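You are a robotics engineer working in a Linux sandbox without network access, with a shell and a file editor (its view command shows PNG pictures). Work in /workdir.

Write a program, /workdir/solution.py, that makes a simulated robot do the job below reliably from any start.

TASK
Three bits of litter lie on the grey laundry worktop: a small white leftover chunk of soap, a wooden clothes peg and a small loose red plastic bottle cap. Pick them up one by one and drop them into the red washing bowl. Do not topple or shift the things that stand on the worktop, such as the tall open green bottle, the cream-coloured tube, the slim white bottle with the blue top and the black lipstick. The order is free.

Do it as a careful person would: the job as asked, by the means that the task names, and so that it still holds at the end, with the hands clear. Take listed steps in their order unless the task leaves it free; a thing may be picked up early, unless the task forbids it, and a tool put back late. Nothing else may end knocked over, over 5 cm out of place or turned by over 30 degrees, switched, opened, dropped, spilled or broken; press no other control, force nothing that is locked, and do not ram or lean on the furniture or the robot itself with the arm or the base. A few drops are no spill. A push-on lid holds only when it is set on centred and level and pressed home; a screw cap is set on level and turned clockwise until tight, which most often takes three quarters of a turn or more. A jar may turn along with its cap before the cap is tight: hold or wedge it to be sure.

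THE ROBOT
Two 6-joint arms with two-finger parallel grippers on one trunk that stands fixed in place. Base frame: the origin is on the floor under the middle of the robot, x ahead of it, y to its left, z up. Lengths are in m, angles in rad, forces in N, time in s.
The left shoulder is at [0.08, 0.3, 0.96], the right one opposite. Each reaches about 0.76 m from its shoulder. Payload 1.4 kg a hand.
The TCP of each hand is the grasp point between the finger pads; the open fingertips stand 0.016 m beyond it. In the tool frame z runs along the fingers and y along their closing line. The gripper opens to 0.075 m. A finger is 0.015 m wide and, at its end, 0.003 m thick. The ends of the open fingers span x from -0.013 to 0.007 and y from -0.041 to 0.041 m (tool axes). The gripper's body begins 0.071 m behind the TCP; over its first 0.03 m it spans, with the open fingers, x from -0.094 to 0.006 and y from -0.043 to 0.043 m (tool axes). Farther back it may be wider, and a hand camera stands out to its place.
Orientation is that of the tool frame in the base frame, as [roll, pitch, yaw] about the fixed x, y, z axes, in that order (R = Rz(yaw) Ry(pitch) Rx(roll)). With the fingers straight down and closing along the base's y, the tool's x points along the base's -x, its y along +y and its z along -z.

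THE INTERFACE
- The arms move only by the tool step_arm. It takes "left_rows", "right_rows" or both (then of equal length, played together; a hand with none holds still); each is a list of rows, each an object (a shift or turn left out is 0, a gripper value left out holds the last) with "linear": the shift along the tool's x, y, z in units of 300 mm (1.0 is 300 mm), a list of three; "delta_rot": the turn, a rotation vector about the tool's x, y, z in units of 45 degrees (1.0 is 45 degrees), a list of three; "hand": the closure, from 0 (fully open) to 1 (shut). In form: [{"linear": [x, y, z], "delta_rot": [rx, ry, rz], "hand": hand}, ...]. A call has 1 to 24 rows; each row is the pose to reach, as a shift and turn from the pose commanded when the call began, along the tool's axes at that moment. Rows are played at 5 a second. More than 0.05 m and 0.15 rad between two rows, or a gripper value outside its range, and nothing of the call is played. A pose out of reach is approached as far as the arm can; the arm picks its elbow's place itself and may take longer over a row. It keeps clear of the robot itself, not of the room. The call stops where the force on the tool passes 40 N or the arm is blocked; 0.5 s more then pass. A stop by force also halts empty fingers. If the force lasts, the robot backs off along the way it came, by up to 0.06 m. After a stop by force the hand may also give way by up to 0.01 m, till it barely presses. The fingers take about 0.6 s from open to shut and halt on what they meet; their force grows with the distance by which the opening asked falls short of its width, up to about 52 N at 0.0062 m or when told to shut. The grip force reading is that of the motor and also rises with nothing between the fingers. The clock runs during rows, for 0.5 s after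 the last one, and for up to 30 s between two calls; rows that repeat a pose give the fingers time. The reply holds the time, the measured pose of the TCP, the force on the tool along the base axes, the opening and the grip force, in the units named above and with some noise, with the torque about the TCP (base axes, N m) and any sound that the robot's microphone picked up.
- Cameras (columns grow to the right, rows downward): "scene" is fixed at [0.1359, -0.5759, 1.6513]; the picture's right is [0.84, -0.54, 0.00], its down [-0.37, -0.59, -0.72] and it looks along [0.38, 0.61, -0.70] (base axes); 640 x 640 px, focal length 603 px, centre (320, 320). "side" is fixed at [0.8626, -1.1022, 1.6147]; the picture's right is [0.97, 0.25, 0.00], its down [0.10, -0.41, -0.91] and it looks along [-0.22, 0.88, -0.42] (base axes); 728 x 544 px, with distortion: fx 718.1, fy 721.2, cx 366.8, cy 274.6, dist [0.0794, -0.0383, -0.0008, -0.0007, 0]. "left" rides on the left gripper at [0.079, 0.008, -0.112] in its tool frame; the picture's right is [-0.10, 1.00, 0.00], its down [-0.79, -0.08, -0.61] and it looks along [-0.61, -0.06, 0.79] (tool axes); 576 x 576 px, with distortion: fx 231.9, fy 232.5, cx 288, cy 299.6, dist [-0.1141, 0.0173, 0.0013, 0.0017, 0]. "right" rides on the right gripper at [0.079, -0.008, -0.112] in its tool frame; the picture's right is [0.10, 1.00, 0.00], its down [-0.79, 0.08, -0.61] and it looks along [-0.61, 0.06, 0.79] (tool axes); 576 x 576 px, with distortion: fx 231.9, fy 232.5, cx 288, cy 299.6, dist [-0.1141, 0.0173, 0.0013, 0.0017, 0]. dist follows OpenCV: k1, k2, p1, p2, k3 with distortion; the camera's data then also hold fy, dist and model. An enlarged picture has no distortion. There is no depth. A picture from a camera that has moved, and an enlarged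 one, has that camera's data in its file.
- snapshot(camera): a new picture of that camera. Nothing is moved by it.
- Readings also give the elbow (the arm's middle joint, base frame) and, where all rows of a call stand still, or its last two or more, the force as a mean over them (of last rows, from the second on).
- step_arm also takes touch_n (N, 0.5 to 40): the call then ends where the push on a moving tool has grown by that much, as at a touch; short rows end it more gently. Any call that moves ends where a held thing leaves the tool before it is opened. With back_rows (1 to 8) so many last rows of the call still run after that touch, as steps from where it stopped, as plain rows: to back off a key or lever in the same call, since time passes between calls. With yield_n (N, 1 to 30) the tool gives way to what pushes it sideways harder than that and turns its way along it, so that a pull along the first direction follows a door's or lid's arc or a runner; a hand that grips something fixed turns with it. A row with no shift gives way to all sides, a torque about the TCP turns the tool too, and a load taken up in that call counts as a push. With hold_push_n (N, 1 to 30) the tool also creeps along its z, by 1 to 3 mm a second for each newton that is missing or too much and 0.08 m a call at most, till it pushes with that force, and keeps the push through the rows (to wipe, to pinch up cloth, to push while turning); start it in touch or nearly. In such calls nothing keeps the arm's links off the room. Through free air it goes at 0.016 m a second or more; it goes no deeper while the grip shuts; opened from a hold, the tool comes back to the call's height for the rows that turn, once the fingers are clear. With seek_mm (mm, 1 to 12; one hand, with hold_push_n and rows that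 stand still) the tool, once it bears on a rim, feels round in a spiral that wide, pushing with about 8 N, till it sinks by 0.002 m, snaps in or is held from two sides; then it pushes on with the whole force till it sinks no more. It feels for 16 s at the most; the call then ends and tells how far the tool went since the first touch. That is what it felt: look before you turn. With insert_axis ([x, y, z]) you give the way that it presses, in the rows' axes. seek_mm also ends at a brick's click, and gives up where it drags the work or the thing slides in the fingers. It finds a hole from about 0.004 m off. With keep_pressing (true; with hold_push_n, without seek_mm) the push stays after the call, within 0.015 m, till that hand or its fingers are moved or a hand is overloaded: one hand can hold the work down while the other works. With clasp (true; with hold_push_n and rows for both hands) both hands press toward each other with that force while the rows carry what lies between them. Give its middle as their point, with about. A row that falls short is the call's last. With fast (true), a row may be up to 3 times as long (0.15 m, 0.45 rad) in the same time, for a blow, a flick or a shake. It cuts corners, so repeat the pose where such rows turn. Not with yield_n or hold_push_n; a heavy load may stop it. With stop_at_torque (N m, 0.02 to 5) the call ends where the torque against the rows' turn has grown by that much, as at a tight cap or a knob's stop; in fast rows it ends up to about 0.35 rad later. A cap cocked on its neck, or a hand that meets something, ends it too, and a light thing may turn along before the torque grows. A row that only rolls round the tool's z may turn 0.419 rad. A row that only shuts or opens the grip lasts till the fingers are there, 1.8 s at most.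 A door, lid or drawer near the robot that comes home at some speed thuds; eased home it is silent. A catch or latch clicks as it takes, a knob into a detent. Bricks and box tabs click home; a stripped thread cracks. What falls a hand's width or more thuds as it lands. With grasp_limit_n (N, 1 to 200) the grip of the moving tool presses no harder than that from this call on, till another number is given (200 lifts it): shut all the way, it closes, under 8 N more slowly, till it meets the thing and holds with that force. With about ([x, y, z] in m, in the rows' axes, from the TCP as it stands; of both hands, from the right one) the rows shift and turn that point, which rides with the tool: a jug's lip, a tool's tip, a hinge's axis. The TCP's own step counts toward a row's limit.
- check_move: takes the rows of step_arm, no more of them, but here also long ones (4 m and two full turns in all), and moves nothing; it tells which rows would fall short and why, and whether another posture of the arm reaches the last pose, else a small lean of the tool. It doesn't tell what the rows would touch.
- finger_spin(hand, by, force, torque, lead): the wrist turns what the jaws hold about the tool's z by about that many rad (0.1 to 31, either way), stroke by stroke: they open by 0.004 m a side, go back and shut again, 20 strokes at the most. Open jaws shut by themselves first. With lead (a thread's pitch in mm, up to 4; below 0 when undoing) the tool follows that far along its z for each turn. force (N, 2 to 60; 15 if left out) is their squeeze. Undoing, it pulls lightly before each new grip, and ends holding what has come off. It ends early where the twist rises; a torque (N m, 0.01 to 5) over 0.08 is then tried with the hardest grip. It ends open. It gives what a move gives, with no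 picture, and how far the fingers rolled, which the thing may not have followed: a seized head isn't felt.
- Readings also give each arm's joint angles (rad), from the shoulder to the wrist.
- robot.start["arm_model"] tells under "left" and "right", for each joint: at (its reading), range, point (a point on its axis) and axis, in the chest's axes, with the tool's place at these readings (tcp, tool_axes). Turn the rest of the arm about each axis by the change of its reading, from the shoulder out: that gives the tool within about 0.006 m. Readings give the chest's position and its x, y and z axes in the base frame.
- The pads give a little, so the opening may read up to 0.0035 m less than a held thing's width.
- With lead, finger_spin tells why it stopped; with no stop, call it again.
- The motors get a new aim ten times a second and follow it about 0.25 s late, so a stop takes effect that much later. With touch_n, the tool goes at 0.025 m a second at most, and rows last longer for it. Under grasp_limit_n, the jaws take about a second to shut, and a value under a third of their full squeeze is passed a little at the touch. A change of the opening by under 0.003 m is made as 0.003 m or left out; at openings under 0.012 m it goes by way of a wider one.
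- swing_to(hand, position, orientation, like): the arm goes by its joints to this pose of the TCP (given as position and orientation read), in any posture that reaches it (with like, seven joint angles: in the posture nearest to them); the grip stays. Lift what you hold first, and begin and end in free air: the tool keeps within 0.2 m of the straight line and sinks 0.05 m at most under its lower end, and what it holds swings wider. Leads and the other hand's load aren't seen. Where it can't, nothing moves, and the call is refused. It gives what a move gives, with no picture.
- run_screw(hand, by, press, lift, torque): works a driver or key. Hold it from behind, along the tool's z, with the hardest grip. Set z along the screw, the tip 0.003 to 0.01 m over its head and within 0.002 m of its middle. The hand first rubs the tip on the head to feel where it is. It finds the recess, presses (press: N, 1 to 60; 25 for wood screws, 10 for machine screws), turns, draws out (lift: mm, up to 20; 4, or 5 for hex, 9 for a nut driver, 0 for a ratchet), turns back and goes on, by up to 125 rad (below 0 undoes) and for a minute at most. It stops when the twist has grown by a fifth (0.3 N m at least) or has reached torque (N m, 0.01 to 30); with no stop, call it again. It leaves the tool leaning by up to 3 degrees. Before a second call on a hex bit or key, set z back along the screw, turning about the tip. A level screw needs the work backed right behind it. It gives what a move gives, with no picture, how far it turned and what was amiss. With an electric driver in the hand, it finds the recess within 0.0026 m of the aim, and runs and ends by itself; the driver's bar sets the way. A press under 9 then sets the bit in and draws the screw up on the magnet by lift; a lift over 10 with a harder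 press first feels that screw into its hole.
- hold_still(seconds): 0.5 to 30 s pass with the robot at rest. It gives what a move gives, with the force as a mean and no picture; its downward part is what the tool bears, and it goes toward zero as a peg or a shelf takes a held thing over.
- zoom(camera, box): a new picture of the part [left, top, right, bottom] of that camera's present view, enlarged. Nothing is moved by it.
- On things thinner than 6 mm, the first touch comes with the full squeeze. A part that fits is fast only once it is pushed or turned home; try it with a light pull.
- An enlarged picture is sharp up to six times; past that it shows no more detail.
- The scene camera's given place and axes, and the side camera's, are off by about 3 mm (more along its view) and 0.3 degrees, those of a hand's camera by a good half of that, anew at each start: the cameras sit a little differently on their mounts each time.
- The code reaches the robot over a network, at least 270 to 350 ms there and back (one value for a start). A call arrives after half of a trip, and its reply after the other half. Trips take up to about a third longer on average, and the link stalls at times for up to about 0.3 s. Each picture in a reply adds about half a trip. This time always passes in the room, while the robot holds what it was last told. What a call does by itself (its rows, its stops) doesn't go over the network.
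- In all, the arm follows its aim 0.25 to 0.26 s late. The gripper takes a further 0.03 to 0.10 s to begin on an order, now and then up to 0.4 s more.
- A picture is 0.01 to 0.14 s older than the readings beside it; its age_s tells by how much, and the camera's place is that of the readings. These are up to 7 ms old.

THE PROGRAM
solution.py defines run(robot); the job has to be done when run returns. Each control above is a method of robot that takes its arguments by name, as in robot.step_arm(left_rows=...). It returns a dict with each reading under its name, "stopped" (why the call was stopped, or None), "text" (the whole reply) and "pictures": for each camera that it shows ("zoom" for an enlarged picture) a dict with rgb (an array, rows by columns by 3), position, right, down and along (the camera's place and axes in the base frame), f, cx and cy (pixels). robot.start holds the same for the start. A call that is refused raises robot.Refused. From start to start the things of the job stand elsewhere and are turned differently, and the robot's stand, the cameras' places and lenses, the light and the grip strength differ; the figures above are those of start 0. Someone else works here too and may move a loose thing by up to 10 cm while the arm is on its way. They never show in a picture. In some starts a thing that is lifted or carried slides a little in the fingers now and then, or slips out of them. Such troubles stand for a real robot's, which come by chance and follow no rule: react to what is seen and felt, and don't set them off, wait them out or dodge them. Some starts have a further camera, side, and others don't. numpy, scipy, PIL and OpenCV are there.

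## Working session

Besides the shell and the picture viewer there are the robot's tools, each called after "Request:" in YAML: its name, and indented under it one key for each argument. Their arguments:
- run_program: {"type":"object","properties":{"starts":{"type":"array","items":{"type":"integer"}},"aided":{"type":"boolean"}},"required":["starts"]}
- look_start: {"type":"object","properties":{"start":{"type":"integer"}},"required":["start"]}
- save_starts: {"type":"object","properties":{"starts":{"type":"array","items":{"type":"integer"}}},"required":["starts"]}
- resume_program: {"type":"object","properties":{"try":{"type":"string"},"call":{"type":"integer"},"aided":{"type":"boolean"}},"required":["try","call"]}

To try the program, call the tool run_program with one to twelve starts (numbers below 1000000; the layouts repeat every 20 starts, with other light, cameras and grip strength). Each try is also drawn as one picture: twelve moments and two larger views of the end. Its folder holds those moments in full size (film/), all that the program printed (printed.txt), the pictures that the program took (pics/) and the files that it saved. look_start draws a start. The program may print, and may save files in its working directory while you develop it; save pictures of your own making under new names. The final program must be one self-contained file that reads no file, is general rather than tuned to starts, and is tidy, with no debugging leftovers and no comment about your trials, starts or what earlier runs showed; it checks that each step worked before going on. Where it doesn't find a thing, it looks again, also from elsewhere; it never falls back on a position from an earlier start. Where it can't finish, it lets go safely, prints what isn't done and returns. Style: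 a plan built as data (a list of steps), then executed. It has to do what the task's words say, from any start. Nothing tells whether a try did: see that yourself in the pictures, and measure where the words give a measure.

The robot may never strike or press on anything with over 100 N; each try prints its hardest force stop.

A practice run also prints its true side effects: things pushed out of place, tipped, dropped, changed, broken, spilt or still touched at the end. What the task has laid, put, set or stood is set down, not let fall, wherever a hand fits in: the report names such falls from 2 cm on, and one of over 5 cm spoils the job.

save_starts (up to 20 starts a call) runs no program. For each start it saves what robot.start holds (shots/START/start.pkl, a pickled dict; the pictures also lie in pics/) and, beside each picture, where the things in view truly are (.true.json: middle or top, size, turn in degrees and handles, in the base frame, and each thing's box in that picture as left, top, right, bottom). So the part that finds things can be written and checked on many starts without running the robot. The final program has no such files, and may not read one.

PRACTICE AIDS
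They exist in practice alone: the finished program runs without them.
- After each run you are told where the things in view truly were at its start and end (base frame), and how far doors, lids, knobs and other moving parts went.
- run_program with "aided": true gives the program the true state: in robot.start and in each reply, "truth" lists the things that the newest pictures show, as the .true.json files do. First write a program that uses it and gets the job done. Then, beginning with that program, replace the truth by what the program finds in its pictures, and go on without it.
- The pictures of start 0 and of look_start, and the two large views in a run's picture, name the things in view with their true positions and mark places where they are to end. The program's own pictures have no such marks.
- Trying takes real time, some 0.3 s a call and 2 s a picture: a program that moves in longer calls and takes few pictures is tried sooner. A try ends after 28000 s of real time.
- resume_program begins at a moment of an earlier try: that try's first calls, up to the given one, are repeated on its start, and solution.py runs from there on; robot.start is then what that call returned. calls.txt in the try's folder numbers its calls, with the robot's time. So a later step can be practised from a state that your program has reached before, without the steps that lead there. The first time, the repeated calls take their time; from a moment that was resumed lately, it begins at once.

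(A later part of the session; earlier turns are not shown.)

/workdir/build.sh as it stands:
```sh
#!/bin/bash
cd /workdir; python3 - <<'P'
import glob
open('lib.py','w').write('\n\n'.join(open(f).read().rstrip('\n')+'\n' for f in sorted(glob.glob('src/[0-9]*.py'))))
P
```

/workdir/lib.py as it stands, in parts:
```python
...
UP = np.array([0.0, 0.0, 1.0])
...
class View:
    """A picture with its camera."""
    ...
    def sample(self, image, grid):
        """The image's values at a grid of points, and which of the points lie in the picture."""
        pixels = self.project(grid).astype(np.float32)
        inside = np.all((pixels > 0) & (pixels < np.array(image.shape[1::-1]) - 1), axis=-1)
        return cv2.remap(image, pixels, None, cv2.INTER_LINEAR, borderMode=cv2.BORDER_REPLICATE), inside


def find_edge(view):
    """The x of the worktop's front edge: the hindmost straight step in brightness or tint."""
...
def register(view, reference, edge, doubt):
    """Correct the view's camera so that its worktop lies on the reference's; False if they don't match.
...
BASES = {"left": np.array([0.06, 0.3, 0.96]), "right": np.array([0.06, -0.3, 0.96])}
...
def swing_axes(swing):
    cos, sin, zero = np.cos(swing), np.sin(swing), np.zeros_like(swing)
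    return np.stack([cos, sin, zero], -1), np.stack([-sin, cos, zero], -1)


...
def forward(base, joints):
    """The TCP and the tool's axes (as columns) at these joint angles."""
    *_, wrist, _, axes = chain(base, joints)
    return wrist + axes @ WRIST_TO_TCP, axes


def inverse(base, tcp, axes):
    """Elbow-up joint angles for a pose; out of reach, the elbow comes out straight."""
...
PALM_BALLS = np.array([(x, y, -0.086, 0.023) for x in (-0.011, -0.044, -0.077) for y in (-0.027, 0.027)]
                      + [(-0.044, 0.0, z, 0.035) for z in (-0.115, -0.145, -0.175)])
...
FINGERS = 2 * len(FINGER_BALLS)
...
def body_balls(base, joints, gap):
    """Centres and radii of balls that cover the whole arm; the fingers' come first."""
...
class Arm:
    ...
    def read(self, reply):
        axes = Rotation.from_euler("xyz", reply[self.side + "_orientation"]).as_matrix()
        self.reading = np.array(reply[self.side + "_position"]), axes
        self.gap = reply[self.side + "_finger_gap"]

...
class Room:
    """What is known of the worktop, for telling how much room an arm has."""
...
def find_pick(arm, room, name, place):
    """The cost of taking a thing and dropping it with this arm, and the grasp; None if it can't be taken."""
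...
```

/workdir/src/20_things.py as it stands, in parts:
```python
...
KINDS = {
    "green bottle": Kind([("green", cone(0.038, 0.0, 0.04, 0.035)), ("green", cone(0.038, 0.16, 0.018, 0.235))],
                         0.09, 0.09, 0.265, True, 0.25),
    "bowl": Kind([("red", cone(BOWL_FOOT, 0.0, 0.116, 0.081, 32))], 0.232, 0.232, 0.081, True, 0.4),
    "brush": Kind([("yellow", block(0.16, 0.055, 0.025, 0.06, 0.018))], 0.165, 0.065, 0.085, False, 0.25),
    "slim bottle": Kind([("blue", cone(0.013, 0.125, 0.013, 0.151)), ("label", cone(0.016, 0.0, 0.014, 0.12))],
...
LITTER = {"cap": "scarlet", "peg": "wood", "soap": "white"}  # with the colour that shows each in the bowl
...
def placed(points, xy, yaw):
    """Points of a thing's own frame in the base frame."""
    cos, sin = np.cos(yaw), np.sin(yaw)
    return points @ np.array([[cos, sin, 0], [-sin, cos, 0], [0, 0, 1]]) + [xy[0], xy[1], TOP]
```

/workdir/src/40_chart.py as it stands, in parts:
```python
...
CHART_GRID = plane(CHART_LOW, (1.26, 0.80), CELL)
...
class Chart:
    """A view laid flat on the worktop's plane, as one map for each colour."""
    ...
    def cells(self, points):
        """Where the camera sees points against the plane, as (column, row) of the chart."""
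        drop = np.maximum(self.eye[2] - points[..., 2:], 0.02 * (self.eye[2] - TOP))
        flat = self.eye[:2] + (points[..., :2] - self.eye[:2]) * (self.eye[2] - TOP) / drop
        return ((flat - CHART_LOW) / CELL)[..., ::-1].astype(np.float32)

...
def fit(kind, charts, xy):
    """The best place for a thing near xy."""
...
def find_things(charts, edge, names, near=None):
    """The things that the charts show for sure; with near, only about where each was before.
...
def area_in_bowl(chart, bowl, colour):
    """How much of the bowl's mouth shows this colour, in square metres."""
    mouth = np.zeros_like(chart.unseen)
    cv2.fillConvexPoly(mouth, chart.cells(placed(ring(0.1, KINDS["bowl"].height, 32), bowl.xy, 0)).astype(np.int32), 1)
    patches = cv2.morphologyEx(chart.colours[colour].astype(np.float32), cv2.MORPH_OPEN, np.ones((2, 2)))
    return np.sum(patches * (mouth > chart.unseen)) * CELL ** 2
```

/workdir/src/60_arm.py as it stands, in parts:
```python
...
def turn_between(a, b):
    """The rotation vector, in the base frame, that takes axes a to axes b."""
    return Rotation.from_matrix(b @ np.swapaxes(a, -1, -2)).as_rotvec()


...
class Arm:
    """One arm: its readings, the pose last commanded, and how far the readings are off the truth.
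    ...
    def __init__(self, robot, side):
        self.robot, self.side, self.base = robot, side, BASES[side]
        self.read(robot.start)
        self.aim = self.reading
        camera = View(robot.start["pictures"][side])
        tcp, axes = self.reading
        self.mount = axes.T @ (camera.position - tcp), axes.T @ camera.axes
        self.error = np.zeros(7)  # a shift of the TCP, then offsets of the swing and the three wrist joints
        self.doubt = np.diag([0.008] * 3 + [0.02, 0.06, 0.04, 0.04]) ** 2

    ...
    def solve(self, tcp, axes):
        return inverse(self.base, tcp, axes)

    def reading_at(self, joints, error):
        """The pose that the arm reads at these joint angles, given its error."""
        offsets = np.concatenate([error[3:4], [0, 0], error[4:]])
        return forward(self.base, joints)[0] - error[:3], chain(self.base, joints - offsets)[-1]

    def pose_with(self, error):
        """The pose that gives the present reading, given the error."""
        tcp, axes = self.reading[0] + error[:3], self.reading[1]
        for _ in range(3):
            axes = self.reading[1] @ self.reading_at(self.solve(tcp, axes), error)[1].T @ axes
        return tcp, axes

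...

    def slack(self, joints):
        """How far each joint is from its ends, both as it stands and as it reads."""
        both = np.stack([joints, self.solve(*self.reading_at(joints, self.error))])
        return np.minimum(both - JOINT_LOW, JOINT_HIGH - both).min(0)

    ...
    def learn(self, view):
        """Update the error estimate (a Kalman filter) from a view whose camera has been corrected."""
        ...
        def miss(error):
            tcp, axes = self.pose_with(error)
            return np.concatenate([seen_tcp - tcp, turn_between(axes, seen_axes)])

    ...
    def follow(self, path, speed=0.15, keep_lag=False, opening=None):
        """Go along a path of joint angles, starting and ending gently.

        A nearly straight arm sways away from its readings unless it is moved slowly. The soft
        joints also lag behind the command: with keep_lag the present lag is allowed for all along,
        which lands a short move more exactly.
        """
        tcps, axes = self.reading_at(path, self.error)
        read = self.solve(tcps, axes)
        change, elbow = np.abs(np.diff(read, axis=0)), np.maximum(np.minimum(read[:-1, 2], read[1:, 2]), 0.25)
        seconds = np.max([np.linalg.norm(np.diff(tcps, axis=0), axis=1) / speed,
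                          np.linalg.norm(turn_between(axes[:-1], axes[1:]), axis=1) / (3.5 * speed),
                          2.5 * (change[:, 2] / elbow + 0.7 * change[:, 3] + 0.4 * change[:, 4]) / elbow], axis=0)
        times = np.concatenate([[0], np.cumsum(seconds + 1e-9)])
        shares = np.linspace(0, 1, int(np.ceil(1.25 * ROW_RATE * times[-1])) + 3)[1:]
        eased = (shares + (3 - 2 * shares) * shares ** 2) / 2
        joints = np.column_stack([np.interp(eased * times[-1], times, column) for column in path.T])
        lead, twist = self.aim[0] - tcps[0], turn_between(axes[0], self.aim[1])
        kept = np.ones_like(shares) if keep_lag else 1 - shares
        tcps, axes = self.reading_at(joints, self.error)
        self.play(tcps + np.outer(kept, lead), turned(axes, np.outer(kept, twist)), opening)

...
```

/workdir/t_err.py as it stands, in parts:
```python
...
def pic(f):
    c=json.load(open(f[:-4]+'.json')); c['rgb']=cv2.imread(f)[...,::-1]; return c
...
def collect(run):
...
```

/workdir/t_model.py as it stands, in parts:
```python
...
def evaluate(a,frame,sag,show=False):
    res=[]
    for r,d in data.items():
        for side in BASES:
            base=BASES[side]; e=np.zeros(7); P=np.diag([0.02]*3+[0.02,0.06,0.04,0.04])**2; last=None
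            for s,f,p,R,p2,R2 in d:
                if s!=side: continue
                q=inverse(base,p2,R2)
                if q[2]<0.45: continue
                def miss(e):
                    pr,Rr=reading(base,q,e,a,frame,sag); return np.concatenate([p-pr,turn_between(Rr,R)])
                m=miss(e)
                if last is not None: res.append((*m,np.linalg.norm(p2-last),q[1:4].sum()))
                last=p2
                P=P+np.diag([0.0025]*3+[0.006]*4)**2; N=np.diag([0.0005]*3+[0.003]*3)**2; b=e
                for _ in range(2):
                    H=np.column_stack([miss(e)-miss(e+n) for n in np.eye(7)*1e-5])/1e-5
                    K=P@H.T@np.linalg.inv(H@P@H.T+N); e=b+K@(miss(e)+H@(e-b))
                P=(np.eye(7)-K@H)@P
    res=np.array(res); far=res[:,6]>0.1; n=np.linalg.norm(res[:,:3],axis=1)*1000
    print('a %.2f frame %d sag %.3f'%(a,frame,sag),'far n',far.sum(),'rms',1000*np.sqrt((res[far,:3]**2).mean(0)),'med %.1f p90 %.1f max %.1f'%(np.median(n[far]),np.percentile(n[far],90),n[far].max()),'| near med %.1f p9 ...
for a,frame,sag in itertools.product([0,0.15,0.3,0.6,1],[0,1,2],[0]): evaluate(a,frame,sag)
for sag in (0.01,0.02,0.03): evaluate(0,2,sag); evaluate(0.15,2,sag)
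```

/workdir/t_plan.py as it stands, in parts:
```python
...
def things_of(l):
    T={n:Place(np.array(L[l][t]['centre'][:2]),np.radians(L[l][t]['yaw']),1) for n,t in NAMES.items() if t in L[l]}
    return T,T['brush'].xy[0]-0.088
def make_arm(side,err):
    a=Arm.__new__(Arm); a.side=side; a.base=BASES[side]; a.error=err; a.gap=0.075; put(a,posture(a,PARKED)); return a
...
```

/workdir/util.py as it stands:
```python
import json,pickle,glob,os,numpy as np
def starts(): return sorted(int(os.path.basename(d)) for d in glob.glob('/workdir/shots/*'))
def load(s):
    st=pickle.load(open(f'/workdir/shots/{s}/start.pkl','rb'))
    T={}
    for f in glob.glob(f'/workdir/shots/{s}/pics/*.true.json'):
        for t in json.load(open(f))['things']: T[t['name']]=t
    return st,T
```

```bash
cd /workdir; python3 - <<'E'
s=open('t_model.py').read()
s=s.replace("if last is not None: res.append(","if show and last is not None and np.linalg.norm(p2-last)>0.1: print(r[5:],f[:5],'q',' '.join('%5.2f'%x for x in q),'lean %3.0f'%(180-np.degrees(q[1:4].sum())),'pitcherr %4.1f'%np.degrees(e[4]),'true-believed',-1000*np.array([*swing_axes(q[0]),UP])@m[:3])\n                if last is not None: res.append(")
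s=s[:s.index('for a,frame,sag in')]+"if __name__=='__main__': evaluate(0.1,0,0.0,True)\n"
open('t_model.py','w').write(s)
E
python3 t_model.py
```

```text
008_start1 021_l q -0.15  0.62  0.75  1.22 -0.01  0.01 lean  32 pitcherr -5.0 true-believed [-2.4  1.2 -1.2]
008_start3 020_l q -0.23  0.60  0.73  1.35 -0.13  0.25 lean  27 pitcherr  0.2 true-believed [-0.2  1.4 -0.6]
008_start3 048_r q  0.41  0.57  0.78  1.33  0.14 -0.27 lean  26 pitcherr  0.3 true-believed [ 0.2 -1.5 -0.7]
008_start3 076_r q  0.32  0.68  0.61  1.32 -0.19  0.33 lean  30 pitcherr  0.4 true-believed [ 0.2  0.6  0.1]
008_start3 091_r q  0.43  0.99  0.50  0.41 -0.01  0.00 lean  71 pitcherr  0.5 true-believed [-1.9 -4.8 -2.4]
008_start4 021_l q -0.06  0.52  0.87  1.32 -0.21  0.40 lean  25 pitcherr -5.2 true-believed [ 0.8 -0.7  0.7]
008_start4 037_l q -0.30  0.84  0.74  0.38 -0.00 -0.01 lean  68 pitcherr -5.1 true-believed [-8.1  3.2 -5.6]
008_start4 048_l q -0.19  0.57  0.81  1.35 -0.50  0.84 lean  23 pitcherr -4.4 true-believed [11.9 -2.5  4.5]
008_start4 074_r q  0.41  0.16  1.49  0.86 -0.45  0.53 lean  36 pitcherr -0.8 true-believed [ 0.1 -0.5  1.8]
008_start6 021_l q -0.23  0.64  0.65  1.39 -0.13  0.25 lean  27 pitcherr -0.1 true-believed [-0.2  2.3 -0.6]
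008_start6 081_r q  0.12  0.74  0.47  1.48  0.23 -0.44 lean  26 pitcherr  0.4 true-believed [ 0.6 -4.7  0.4]
008_start8 052_r q  0.35  0.52  0.98  1.02  0.32 -0.41 lean  36 pitcherr -0.5 true-believed [-0.0 -2.4 -0.7]
008_start8 084_r q  0.45  0.27  1.46  0.60 -0.50  0.25 lean  46 pitcherr -0.2 true-believed [ 0.1  0.8  0.8]
009_start1 021_l q -0.15  0.62  0.74  1.22 -0.01  0.01 lean  32 pitcherr -5.0 true-believed [-2.4  1.4 -1.0]
009_start1 038_l q -0.31  0.91  0.73  0.16  0.01  0.01 lean  77 pitcherr -7.3 true-believed [ -6.0   3.9 -19.6]
009_start4 021_l q -0.06  0.52  0.86  1.32 -0.21  0.40 lean  26 pitcherr -5.2 true-believed [ 0.7 -0.5  0.8]
009_start4 038_l q -0.30  0.83  0.75  0.38  0.01 -0.02 lean  67 pitcherr -5.1 true-believed [-8.7  4.4 -5.5]
009_start4 049_l q -0.18  0.55  0.84  1.35 -0.51  0.85 lean  23 pitcherr -4.4 true-believed [12.1 -2.7  4.9]
009_start4 065_l q -0.31  0.81  0.79  0.35 -0.02 -0.01 lean  69 pitcherr -5.2 true-believed [-3.8 -3.2 -6.4]
009_start4 077_r q  0.41  0.16  1.50  0.84 -0.45  0.53 lean  37 pitcherr -0.8 true-believed [-0.0  0.3  1.7]
009_start8 050_r q  0.35  0.52  0.97  1.02  0.32 -0.41 lean  36 pitcherr -0.5 true-believed [-0.1 -1.8 -0.3]
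009_start8 078_r q  0.45  0.28  1.46  0.60 -0.50  0.25 lean  46 pitcherr -0.3 true-believed [-0.4  0.4  0.6]
011_start1 021_l q -0.16  0.46  1.07  0.93 -0.01  0.01 lean  39 pitcherr -5.0 true-believed [-0.6  1.5 -0.3]
011_start1 046_l q -0.44  0.53  0.72  0.73  0.03  1.79 lean  67 pitcherr -4.9 true-believed [ 0.7 -2.1  0.7]
011_start1 057_r q  0.26  0.64  0.72  1.35  0.45 -0.74 lean  25 pitcherr  5.1 true-believed [-0.5 -0.7 -0.5]
011_start1 082_r q  0.56  0.60  0.71  0.67  0.01 -1.80 lean  67 pitcherr  5.4 true-believed [-0.3 -0.4 -3.5]
011_start1 090_r q  0.39  0.29  1.29  0.91 -0.43  0.52 lean  37 pitcherr  5.6 true-believed [ 1.9 -0.6  5.4]
011_start1 114_r q  0.57  0.59  0.71  0.66 -0.00 -1.80 lean  68 pitcherr  5.4 true-believed [-1.2  0.6 -3.4]
011_start4 021_l q -0.05  0.47  0.97  1.19 -0.24  0.40 lean  29 pitcherr -5.2 true-believed [ 0.4 -0.1  0.4]
011_start4 045_l q -0.43  0.50  0.75  0.73  0.03  1.78 lean  66 pitcherr -5.1 true-believed [-4.3 -0.2 -4.8]
011_start4 056_l q -0.14  0.54  0.94  1.23 -0.57  0.87 lean  24 pitcherr -4.8 true-believed [ 7.0  2.1  3.9]
011_start4 081_l q -0.42  0.49  0.79  0.70  0.01  1.78 lean  67 pitcherr -4.9 true-believed [-4.6 -2.8 -4.8]
011_start4 089_r q  0.42  0.16  1.49  0.84 -0.45  0.53 lean  37 pitcherr -0.8 true-believed [ 0.7 -0.5  1.7]
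011_start4 113_r q  0.62  0.52  0.79  0.67 -0.00 -1.78 lean  66 pitcherr -0.9 true-believed [-5.3 -0.8 -6.3]
011_start8 022_l q -0.20  0.55  0.82  1.27 -0.25  0.41 lean  29 pitcherr  0.4 true-believed [-0.5 -0.5  0.6]
011_start8 048_l q -0.51  0.56  0.72  0.69 -0.00  1.80 lean  67 pitcherr  0.4 true-believed [-0.7  0.9 -1.9]
011_start8 057_r q  0.35  0.53  0.95  1.03  0.31 -0.41 lean  36 pitcherr -0.5 true-believed [ 0.1 -2.0 -0.4]
011_start8 081_r q  0.53  0.55  0.73  0.70 -0.01 -1.79 lean  67 pitcherr -0.2 true-believed [-0.0  3.6 -2.7]
011_start8 088_r q  0.44  0.28  1.46  0.61 -0.49  0.24 lean  46 pitcherr  0.0 true-believed [ 0.8 -2.1  3.1]
011_start8 107_r q  0.53  0.56  0.72  0.69 -0.01 -1.79 lean  66 pitcherr -0.3 true-believed [ 0.4  2.3 -3.1]
a 0.10 frame 0 sag 0.000 far n 40 rms [ 3.7  2.6  4.3] med 2.7 p90 10.4 max 20.9 | near med 1.2 p90 2.8 rot [ 0.4  0.6  0.3]
```

```bash
cd /workdir; python3 - <<'E'
s=open('src/60_arm.py').read()
a=s.index("    def reading_at(self"); b=s.index("    def slack(self")
s=s[:a]+'''    def reading_at(self, joints):
        """The pose that the arm reads at these joint angles."""
        tcp, axes = forward(self.base, joints - np.insert(self.error[3:], 1, [0, 0]))
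        return tcp - self.error[:3], axes

    def joints_with(self, error):
        """The joint angles that give the present reading, given the error."""
        tcp, axes = self.reading
        return self.solve(tcp + error[:3], axes) + np.insert(error[3:], 1, [0, 0])

    @property
    def joints(self):
        return self.joints_with(self.error)

    @property
    def pose(self):
        return forward(self.base, self.joints)

'''+s[b:]
s=s.replace("self.reading_at(joints, self.error)","self.reading_at(joints)").replace("self.reading_at(path, self.error)","self.reading_at(path)")
s=s.replace("tcp, axes = self.pose_with(error)","tcp, axes = forward(self.base, self.joints_with(error))")
s=s.replace("# a shift of the TCP, then offsets of the swing and the three wrist joints","# a shift of the wrist, then offsets of the swing and the three wrist joints")
s=s.replace("np.diag([0.008] * 3 + [0.02, 0.06, 0.04, 0.04])","np.diag([0.015] * 3 + [0.02, 0.06, 0.04, 0.04])")
open('src/60_arm.py','w').write(s)
E
grep -n "pose_with\|reading_at" src/*.py dev_tail.py t_*.py smoke.py; ./build.sh; cat > t_model2.py <<'E'
from t_err import *
runs=sorted(glob.glob('runs/00[89]_*')+glob.glob('runs/01[1-9]_*'))
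res=[]
class V: pass
for r in runs:
    for side in BASES:
        arm=Arm.__new__(Arm); arm.base=BASES[side]; arm.error=np.zeros(7); arm.doubt=np.diag([0.015] * 3 + [0.02, 0.06, 0.04, 0.04])**2; arm.mount=np.zeros(3),np.eye(3); last=None
        for s,f,p,R,p2,R2 in collect(r):
            if s!=side: continue
            q=inverse(arm.base,p2,R2)
            if q[2]<0.45: continue
            arm.reading=p,R; m=p2-arm.pose[0]
            v=V(); v.position=p2; v.axes=R2; arm.learn(v)
            if last is not None: res.append((*m,np.linalg.norm(p2-last),np.linalg.norm(p2-arm.pose[0])))
            else: print('first residual',1000*(p2-arm.pose[0]),np.degrees(turn_between(R2,arm.pose[1])),1000*arm.error[:3],np.degrees(arm.error[3:]))
            last=p2
res=np.array(res); far=res[:,3]>0.1; n=np.linalg.norm(res[:,:3],axis=1)*1000
print(1000*np.sqrt((res[far,:3]**2).mean(0)),'med %.1f p90 %.1f max %.1f'%(np.median(n[far]),np.percentile(n[far],90),n[far].max()),'| near med %.1f p90 %.1f'%(np.median(n[~far]),np.percentile(n[~far],90)),'post',1000*res[:,4].max())
E
python3 t_model2.py
```

```text
src/60_arm.py:43:    def reading_at(self, joints):
src/60_arm.py:63:        both = np.stack([joints, self.solve(*self.reading_at(joints))])
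src/60_arm.py:124:        tcps, axes = self.reading_at(path)
src/60_arm.py:136:        tcps, axes = self.reading_at(joints)
t_plan.py:11:def put(a,q): a.reading=a.aim=a.reading_at(q,a.error)
first residual [-0.0  0.0 -0.0] [ 0.0  0.0  0.0] [-19.7   3.9  -0.5] [-0.5 -5.0 -0.7  1.5]
first residual [ 0.0  0.0 -0.0] [ 0.0 -0.0  0.0] [18.6  2.9 -2.5] [-0.5  4.9 -0.7 -0.4]
first residual [ 0.0 -0.0 -0.0] [-0.0 -0.0  0.0] [ 6.3 -6.9 -0.7] [-1.0  0.4  1.8  4.2]
first residual [-0.0 -0.0 -0.0] [-0.0  0.0  0.0] [-3.1 -4.1 -1.5] [-0.4  0.2  1.3  2.2]
first residual [-0.0 -0.0  0.0] [ 0.0  0.0 -0.0] [-1.7 -1.2  0.8] [ 0.5  0.3  0.1 -2.5]
first residual [-0.0  0.0  0.0] [-0.0  0.0  0.0] [-22.9   1.1   1.7] [-0.8 -5.2  0.1  2.6]
first residual [-0.0  0.0  0.0] [ 0.0  0.0  0.0] [-3.1  7.2  0.3] [-0.3 -0.8 -2.1  1.3]
first residual [-0.0 -0.0 -0.0] [ 0.0 -0.0 -0.0] [-0.4 -3.2 -1.6] [ 0.9 -0.1 -1.2 -5.6]
first residual [-0.0 -0.0  0.0] [ 0.0  0.0  0.0] [-1.6 -1.2  1.1] [-0.1  0.4 -0.7 -0.2]
first residual [ 0.0 -0.0 -0.0] [-0.0 -0.0  0.0] [ 2.9 -2.0 -2.7] [-0.2  0.4 -0.1  0.3]
first residual [-0.0  0.0  0.0] [ 0.0  0.0 -0.0] [-3.6  1.3  1.4] [ 0.2 -0.5 -1.3 -1.5]
first residual [-0.0  0.0 -0.0] [ 0.0  0.0  0.0] [-19.8   3.7  -0.3] [-0.5 -5.0 -0.7  1.5]
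first residual [ 0.0  0.0 -0.0] [ 0.0 -0.0  0.0] [18.2  2.8 -2.7] [-0.5  4.9 -0.7 -0.4]
first residual [-0.0  0.0  0.0] [-0.0  0.0  0.0] [-22.9   1.2   1.7] [-0.8 -5.2  0.1  2.6]
first residual [-0.0  0.0  0.0] [ 0.0  0.0  0.0] [-3.0  7.1  0.3] [-0.3 -0.8 -2.1  1.3]
first residual [ 0.0 -0.0 -0.0] [-0.0 -0.0  0.0] [ 3.4 -2.1 -3.1] [-0.1  0.4 -0.1  0.3]
first residual [-0.0  0.0  0.0] [ 0.0  0.0 -0.0] [-3.2  1.0  1.4] [ 0.2 -0.5 -1.3 -1.6]
first residual [-0.0  0.0  0.0] [ 0.0  0.0  0.0] [-19.2   3.5   0.5] [-0.5 -5.0 -0.6  1.5]
first residual [ 0.0  0.0 -0.0] [ 0.0 -0.0  0.0] [19.5  1.0 -2.4] [-0.3  5.1 -0.8 -0.1]
first residual [-0.0  0.0  0.0] [-0.0  0.0  0.0] [-22.4   0.8   2.5] [-0.8 -5.1  0.1  2.7]
first residual [-0.0  0.0  0.0] [ 0.0  0.0  0.0] [-3.6  6.9  0.6] [-0.3 -0.8 -2.0  1.3]
first residual [ 0.0 -0.0 -0.0] [-0.0 -0.0  0.0] [ 3.1 -1.8 -3.5] [-0.1  0.4 -0.2  0.4]
first residual [-0.0  0.0  0.0] [ 0.0  0.0 -0.0] [-3.6  1.0  1.5] [ 0.2 -0.5 -1.3 -1.6]
[ 3.1  2.8  4.9] med 2.8 p90 10.6 max 22.6 | near med 1.1 p90 2.8 post 0.45514925708600984
```

```bash
cd /workdir; ls runs/011_start8/pics | tail -6; python3 - <<'E'
import cv2,numpy as np,glob
ims=[]
for r in ('011_start1','011_start4','011_start8'):
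    f=sorted(glob.glob(f'runs/{r}/pics/*right.png'))[-1]; ims.append(cv2.imread(f))
cv2.imwrite('/tmp/v.png',np.hstack(ims))
E
```

```text
103_scene.json
103_scene.png
104_side.json
104_side.png
107_right.json
107_right.png
```

View /tmp/v.png

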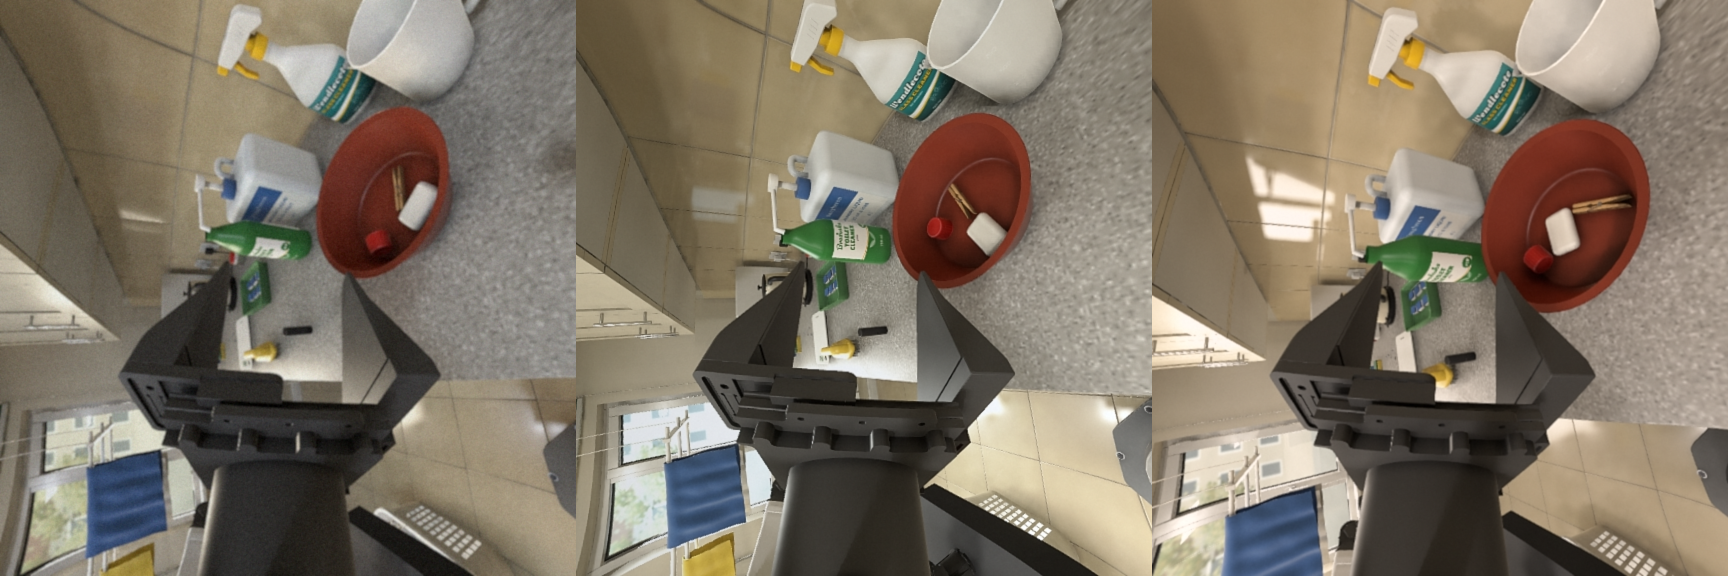

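```bash
cd /workdir; cat > t_inbowl.py <<'E'
from t_err import *
def peeks(run):
    fs=sorted(glob.glob(run+'/pics/*.png')); ref=View(pic([f for f in fs if 'scene' in f][1])); edge=find_edge(ref)
    bowl=find_things([Chart(ref,edge,([],[]))],edge,{'bowl'})['bowl']; lastn=-9
    for side,f,p,R,p2,R2 in collect(run):
        if p2[2]<1.12 or p2[0]<0.55: continue
        n=int(f[:3])
        if n==lastn+1: continue
        lastn=n
        v=View(pic(run+'/pics/'+f)); register(v,ref,edge,(0.06,0.012))
        b,s=body_balls(BASES[side],inverse(BASES[side],p2,R2),0.075); k=FINGERS+len(PALM_BALLS)
        ch=Chart(v,edge,(b[:k],s[:k]+0.001)); yield f,v,ch,fit(KINDS['bowl'],[ch],bowl.xy)
if __name__=='__main__':
    rows=[]
    for run in sys.argv[1:]:
        row=[]
        for f,v,ch,bowl in peeks(run):
            c=ch.cells(placed(np.array([0,0,0.081]),bowl.xy,0)).astype(int); w=np.s_[c[1]-90:c[1]+90,c[0]-90:c[0]+90]
            rgb=v.sample(v.rgb,CHART_GRID)[0][w]; m=np.dstack([ch.colours[k][w] for k in LITTER.values()])*255
            row.append(np.hstack([rgb,m])[...,::-1]); print(run,f,{k:round(1e4*area_in_bowl(ch,bowl,k),1) for k in LITTER.values()})
        rows.append(np.hstack((row+[np.zeros((180,360,3))]*4)[:4]))
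    cv2.imwrite('/tmp/v.png',np.vstack(rows).astype(np.uint8))
E
python3 t_inbowl.py runs/011_start{1,4,8}
```

```text
runs/011_start1 046_left.png {'scarlet': np.float32(13.0), 'wood': np.float32(0.0), 'white': np.float32(0.0)}
runs/011_start1 082_right.png {'scarlet': np.float32(14.4), 'wood': np.float32(11.5), 'white': np.float32(0.0)}
runs/011_start1 114_right.png {'scarlet': np.float32(20.0), 'wood': np.float32(11.2), 'white': np.float32(21.2)}
runs/011_start4 045_left.png {'scarlet': np.float32(13.2), 'wood': np.float32(0.0), 'white': np.float32(0.0)}
runs/011_start4 081_left.png {'scarlet': np.float32(3.9), 'wood': np.float32(9.4), 'white': np.float32(0.0)}
runs/011_start4 113_right.png {'scarlet': np.float32(20.3), 'wood': np.float32(10.6), 'white': np.float32(15.1)}
runs/011_start8 048_left.png {'scarlet': np.float32(15.3), 'wood': np.float32(0.0), 'white': np.float32(0.0)}
runs/011_start8 081_right.png {'scarlet': np.float32(19.9), 'wood': np.float32(10.8), 'white': np.float32(0.0)}
runs/011_start8 107_right.png {'scarlet': np.float32(23.3), 'wood': np.float32(11.1), 'white': np.float32(3.8)}
```

View /tmp/v.png

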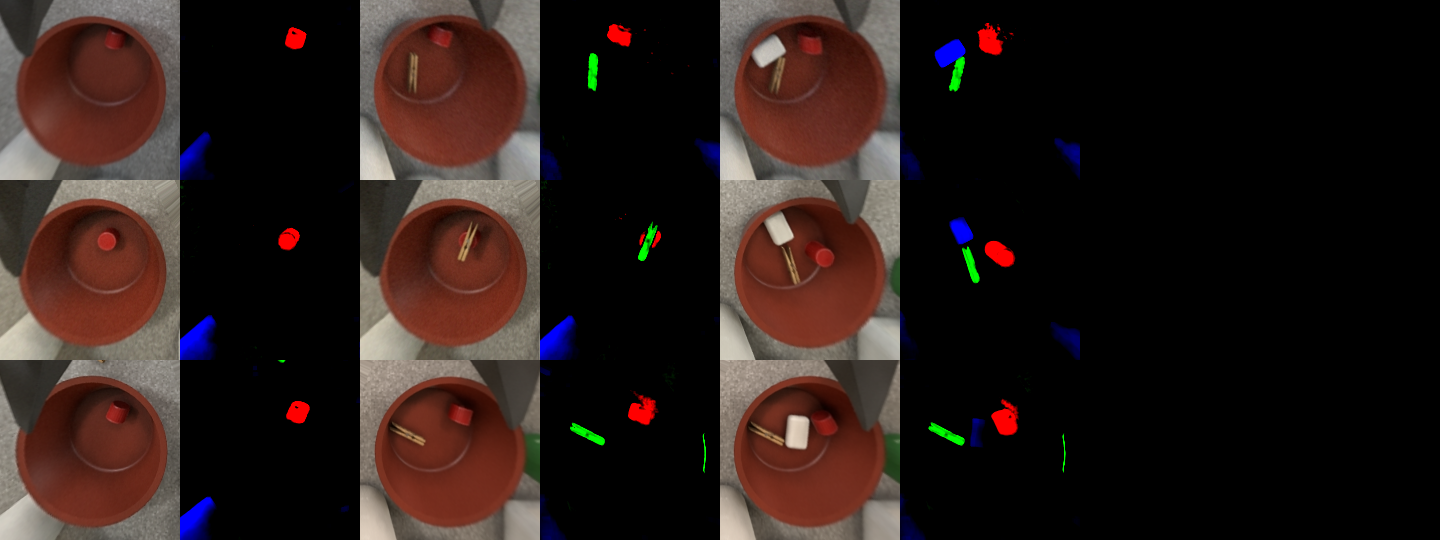

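```bash
cd /workdir; cat t_plan.py; cat truth.py
```

```text
"""Offline: plan picks for all layouts with random arm errors and optional displacement."""
from lib import *; from truth import *; import sys,time
from multiprocessing import Pool
cv2.setNumThreads(1)
L=layouts()
def things_of(l):
    T={n:Place(np.array(L[l][t]['centre'][:2]),np.radians(L[l][t]['yaw']),1) for n,t in NAMES.items() if t in L[l]}
    return T,T['brush'].xy[0]-0.088
def make_arm(side,err):
    a=Arm.__new__(Arm); a.side=side; a.base=BASES[side]; a.error=err; a.gap=0.075; put(a,posture(a,PARKED)); return a
def put(a,q): a.reading=a.aim=a.reading_at(q,a.error)
def rand_err(rng): return np.concatenate([rng.normal(size=3)*0.005,rng.uniform(-1,1,4)*[0.03,0.1,0.05,0.06]])
def one(job):
    l,seed,move=job; rng=np.random.default_rng(seed*100+l); T,edge=things_of(l); arms=[make_arm(s,rand_err(rng)) for s in BASES]; out=[]
    if move:
        n=list(LITTER)[seed%3]
        for _ in range(200):
            ang=rng.uniform(0,6.3); xy=T[n].xy+rng.uniform(0.04,0.1)*np.array([np.cos(ang),np.sin(ang)])
            if xy[0]>edge+0.03 and all(distances(o,p,np.array([*xy,TOP+0.07 if o=='bowl' else TOP]))>0.06 for o,p in T.items() if o!=n): T[n]=Place(xy,T[n].yaw,1); break
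    for n in LITTER:
        if move and n!=list(LITTER)[seed%3]: T.pop(n) if list(LITTER).index(n)<seed%3 else 0; continue
        room=Room(edge,T,n); t0=time.time(); picks=[p for p in (find_pick(a,room,n,T[n]) for a in arms) if p]
        if not picks: out.append(f'{n}:NOGRASP{np.round(T[n].xy,2)}'); continue
        c,g=min(picks,key=lambda p:p[0]); a=g.arm; s=f'{n}:{a.side[0]} c{c:.0f} L{np.degrees(np.arccos(-g.axes[2,2])):.0f} e{a.slack(a.solve(g.tcp,g.axes))[2]+JOINT_LOW[2]:.2f}'
        put(a,posture(a,PARKED)); _,ok=find_route(a,Room(edge,T),a.solve(g.tcp-HOVER*g.axes[:,2],g.axes),0.075); s+='' if ok else ' NOROUTE1'
        put(a,a.solve(g.tcp,g.axes)); a.gap=KINDS[n].width; load=load_balls(n,T[n],g.tcp,g.axes); p=find_lift(a,room); put(a,p[-1]); s+=f'/{a.slack(p[-1])[2]+JOINT_LOW[2]:.2f}'
        d=find_drop(a,room,load,g.opening)
        if d is None:
            sp=find_spot(g,[b for b in arms if b is not a][0],room,n,T[n]); s+=' RELAY '+(str(np.round(sp[0][:2],2)) if sp else 'NOSPOT')
        else:
            _,ok=find_route(a,room,d[1],a.gap,load); m=carried(load,*forward(a.base,d[1]))[0]
            s+=('' if ok else ' NOROUTE2')+f' drop h{1000*(m[2]-TOP):.0f} r{1000*np.linalg.norm(m[:2]-T["bowl"].xy):.0f} e{a.slack(d[1])[2]+JOINT_LOW[2]:.2f}'
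            put(a,d[1]); goal=posture(a,PEEK); goal[0]+=np.arctan2(*(T['bowl'].xy-a.base[:2])[::-1]); _,ok=find_route(a,room,goal,0.075); s+='' if ok else ' NOROUTE3'
        out.append(s); T.pop(n)
    return f'{l:2d} '+' | '.join(out)
if __name__=='__main__':
    move=int(sys.argv[2]) if len(sys.argv)>2 else 0
    for r in Pool(2).imap(one,[(l,s,move) for s in eval(sys.argv[1]) for l in range(20)]): print(r)
from util import *
NAMES={'bowl':'washing bowl','green bottle':'toilet cleaner bottle','brush':'scrubbing brush','slim bottle':'conditioner bottle','tube':'hand cream tube','lipstick':'lipstick cap','cap':'lid','peg':'clothes peg','soap':'bar of soap'}
def layouts():
    if os.path.exists('/tmp/lay.pkl'): return pickle.load(open('/tmp/lay.pkl','rb'))
    L={l:{} for l in range(20)}
    for s in starts():
        for f in glob.glob(f'/workdir/shots/{s}/pics/*.true.json'):
            for t in json.load(open(f))['things']: L[s%20][t['name']]=t
    for f in glob.glob('/workdir/runs/005*/log.pkl'):
        for _,r in pickle.load(open(f,'rb')):
            for t in r.get('truth',[]): L[int(f.split('start')[1].split('/')[0])%20].setdefault(t['name'],t)
    pickle.dump(L,open('/tmp/lay.pkl','wb')); return L
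```

```bash
cd /workdir; python3 - <<'E'
s=open('t_plan.py').read()
s=s.replace("a.reading_at(q,a.error)","a.reading_at(q)")
s=s.replace("def rand_err(rng): return np.concatenate([rng.normal(size=3)*0.005,rng.uniform(-1,1,4)*[0.03,0.1,0.05,0.06]])",
"def rand_err(rng):\n    o=rng.uniform(-1,1,4)*[0.02,0.1,0.05,0.06]; return np.concatenate([rng.normal(size=3)*0.003+[0.23*o[1],0,0],o])")
open('t_plan.py','w').write(s)
E
cat > t_order.py <<'E'
from t_plan import *
def one(l):
    rng=np.random.default_rng(l); T,edge=things_of(l); arms=[make_arm(s,rand_err(rng)) for s in BASES]; out=[]
    for n,gone in (('peg',[]),('peg',['cap']),('peg',['soap']),('soap',[]),('soap',['peg']),('cap',[]),('cap',['peg'])):
        room=Room(edge,{k:v for k,v in T.items() if k not in gone},n); picks=[p for p in (find_pick(a,room,n,T[n]) for a in arms) if p]
        out.append(f"{n}-{''.join(gone)} %5.1f"%min([p[0] for p in picks]+[999]))
    return f'{l:2d} '+' | '.join(out)
for r in Pool(2).imap(one,range(20)): print(r)
E
time python3 t_order.py
```

```text
 0 peg-   3.0 | peg-cap   3.0 | peg-soap   3.0 | soap-   2.9 | soap-peg   2.9 | cap-   2.1 | cap-peg   2.1
 1 peg-   4.3 | peg-cap   4.3 | peg-soap   4.3 | soap-   6.0 | soap-peg   6.0 | cap-   2.5 | cap-peg   2.5
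 2 peg-   2.2 | peg-cap   2.0 | peg-soap   2.2 | soap-   3.6 | soap-peg   3.6 | cap-   1.9 | cap-peg   1.9
 3 peg-   2.3 | peg-cap   2.3 | peg-soap   2.3 | soap-   2.6 | soap-peg   2.6 | cap-   2.3 | cap-peg   2.3
 4 peg-   2.3 | peg-cap   2.3 | peg-soap   2.3 | soap-   4.9 | soap-peg   4.9 | cap-   1.9 | cap-peg   1.9
 5 peg-   5.9 | peg-cap   2.8 | peg-soap   5.9 | soap-   4.9 | soap-peg   4.9 | cap-   4.2 | cap-peg   2.6
 6 peg-   2.3 | peg-cap   2.3 | peg-soap   2.3 | soap-   2.7 | soap-peg   2.3 | cap-   2.3 | cap-peg   2.3
 7 peg-   3.1 | peg-cap   3.1 | peg-soap   3.1 | soap-   3.9 | soap-peg   3.9 | cap-   2.9 | cap-peg   2.9
 8 peg-   3.3 | peg-cap   3.3 | peg-soap   3.3 | soap-   8.8 | soap-peg   8.8 | cap-   2.2 | cap-peg   2.2
 9 peg-   3.9 | peg-cap   3.9 | peg-soap   3.9 | soap-   5.5 | soap-peg   5.5 | cap-   2.8 | cap-peg   2.8
10 peg-   3.1 | peg-cap   3.1 | peg-soap   3.1 | soap-   3.4 | soap-peg   3.4 | cap-   2.0 | cap-peg   2.0
11 peg-   2.3 | peg-cap   2.3 | peg-soap   2.3 | soap-   3.5 | soap-peg   3.3 | cap-   2.1 | cap-peg   2.1
12 peg-   2.8 | peg-cap   2.8 | peg-soap   2.8 | soap-   3.8 | soap-peg   3.8 | cap-   2.8 | cap-peg   2.8
13 peg-   2.8 | peg-cap   2.8 | peg-soap   2.8 | soap-   4.4 | soap-peg   4.4 | cap-   2.1 | cap-peg   2.1
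14 peg-   3.3 | peg-cap   3.3 | peg-soap   3.3 | soap-   5.1 | soap-peg   5.1 | cap-   3.5 | cap-peg   3.5
15 peg-   2.5 | peg-cap   2.5 | peg-soap   2.5 | soap-   7.6 | soap-peg   7.6 | cap-   2.0 | cap-peg   2.0
16 peg-   2.1 | peg-cap   2.1 | peg-soap   2.1 | soap-   4.4 | soap-peg   4.0 | cap-   2.5 | cap-peg   2.5
17 peg-   2.8 | peg-cap   2.8 | peg-soap   2.8 | soap-   2.6 | soap-peg   2.6 | cap-   2.4 | cap-peg   2.4
18 peg-   2.8 | peg-cap   2.8 | peg-soap   2.8 | soap-   7.3 | soap-peg   7.3 | cap-   2.5 | cap-peg   2.5
19 peg-   3.1 | peg-cap   3.1 | peg-soap   3.0 | soap-   5.9 | soap-peg   5.5 | cap-   2.9 | cap-peg   2.9
real	0m30.826s
user	0m57.228s
sys	0m1.627s
```

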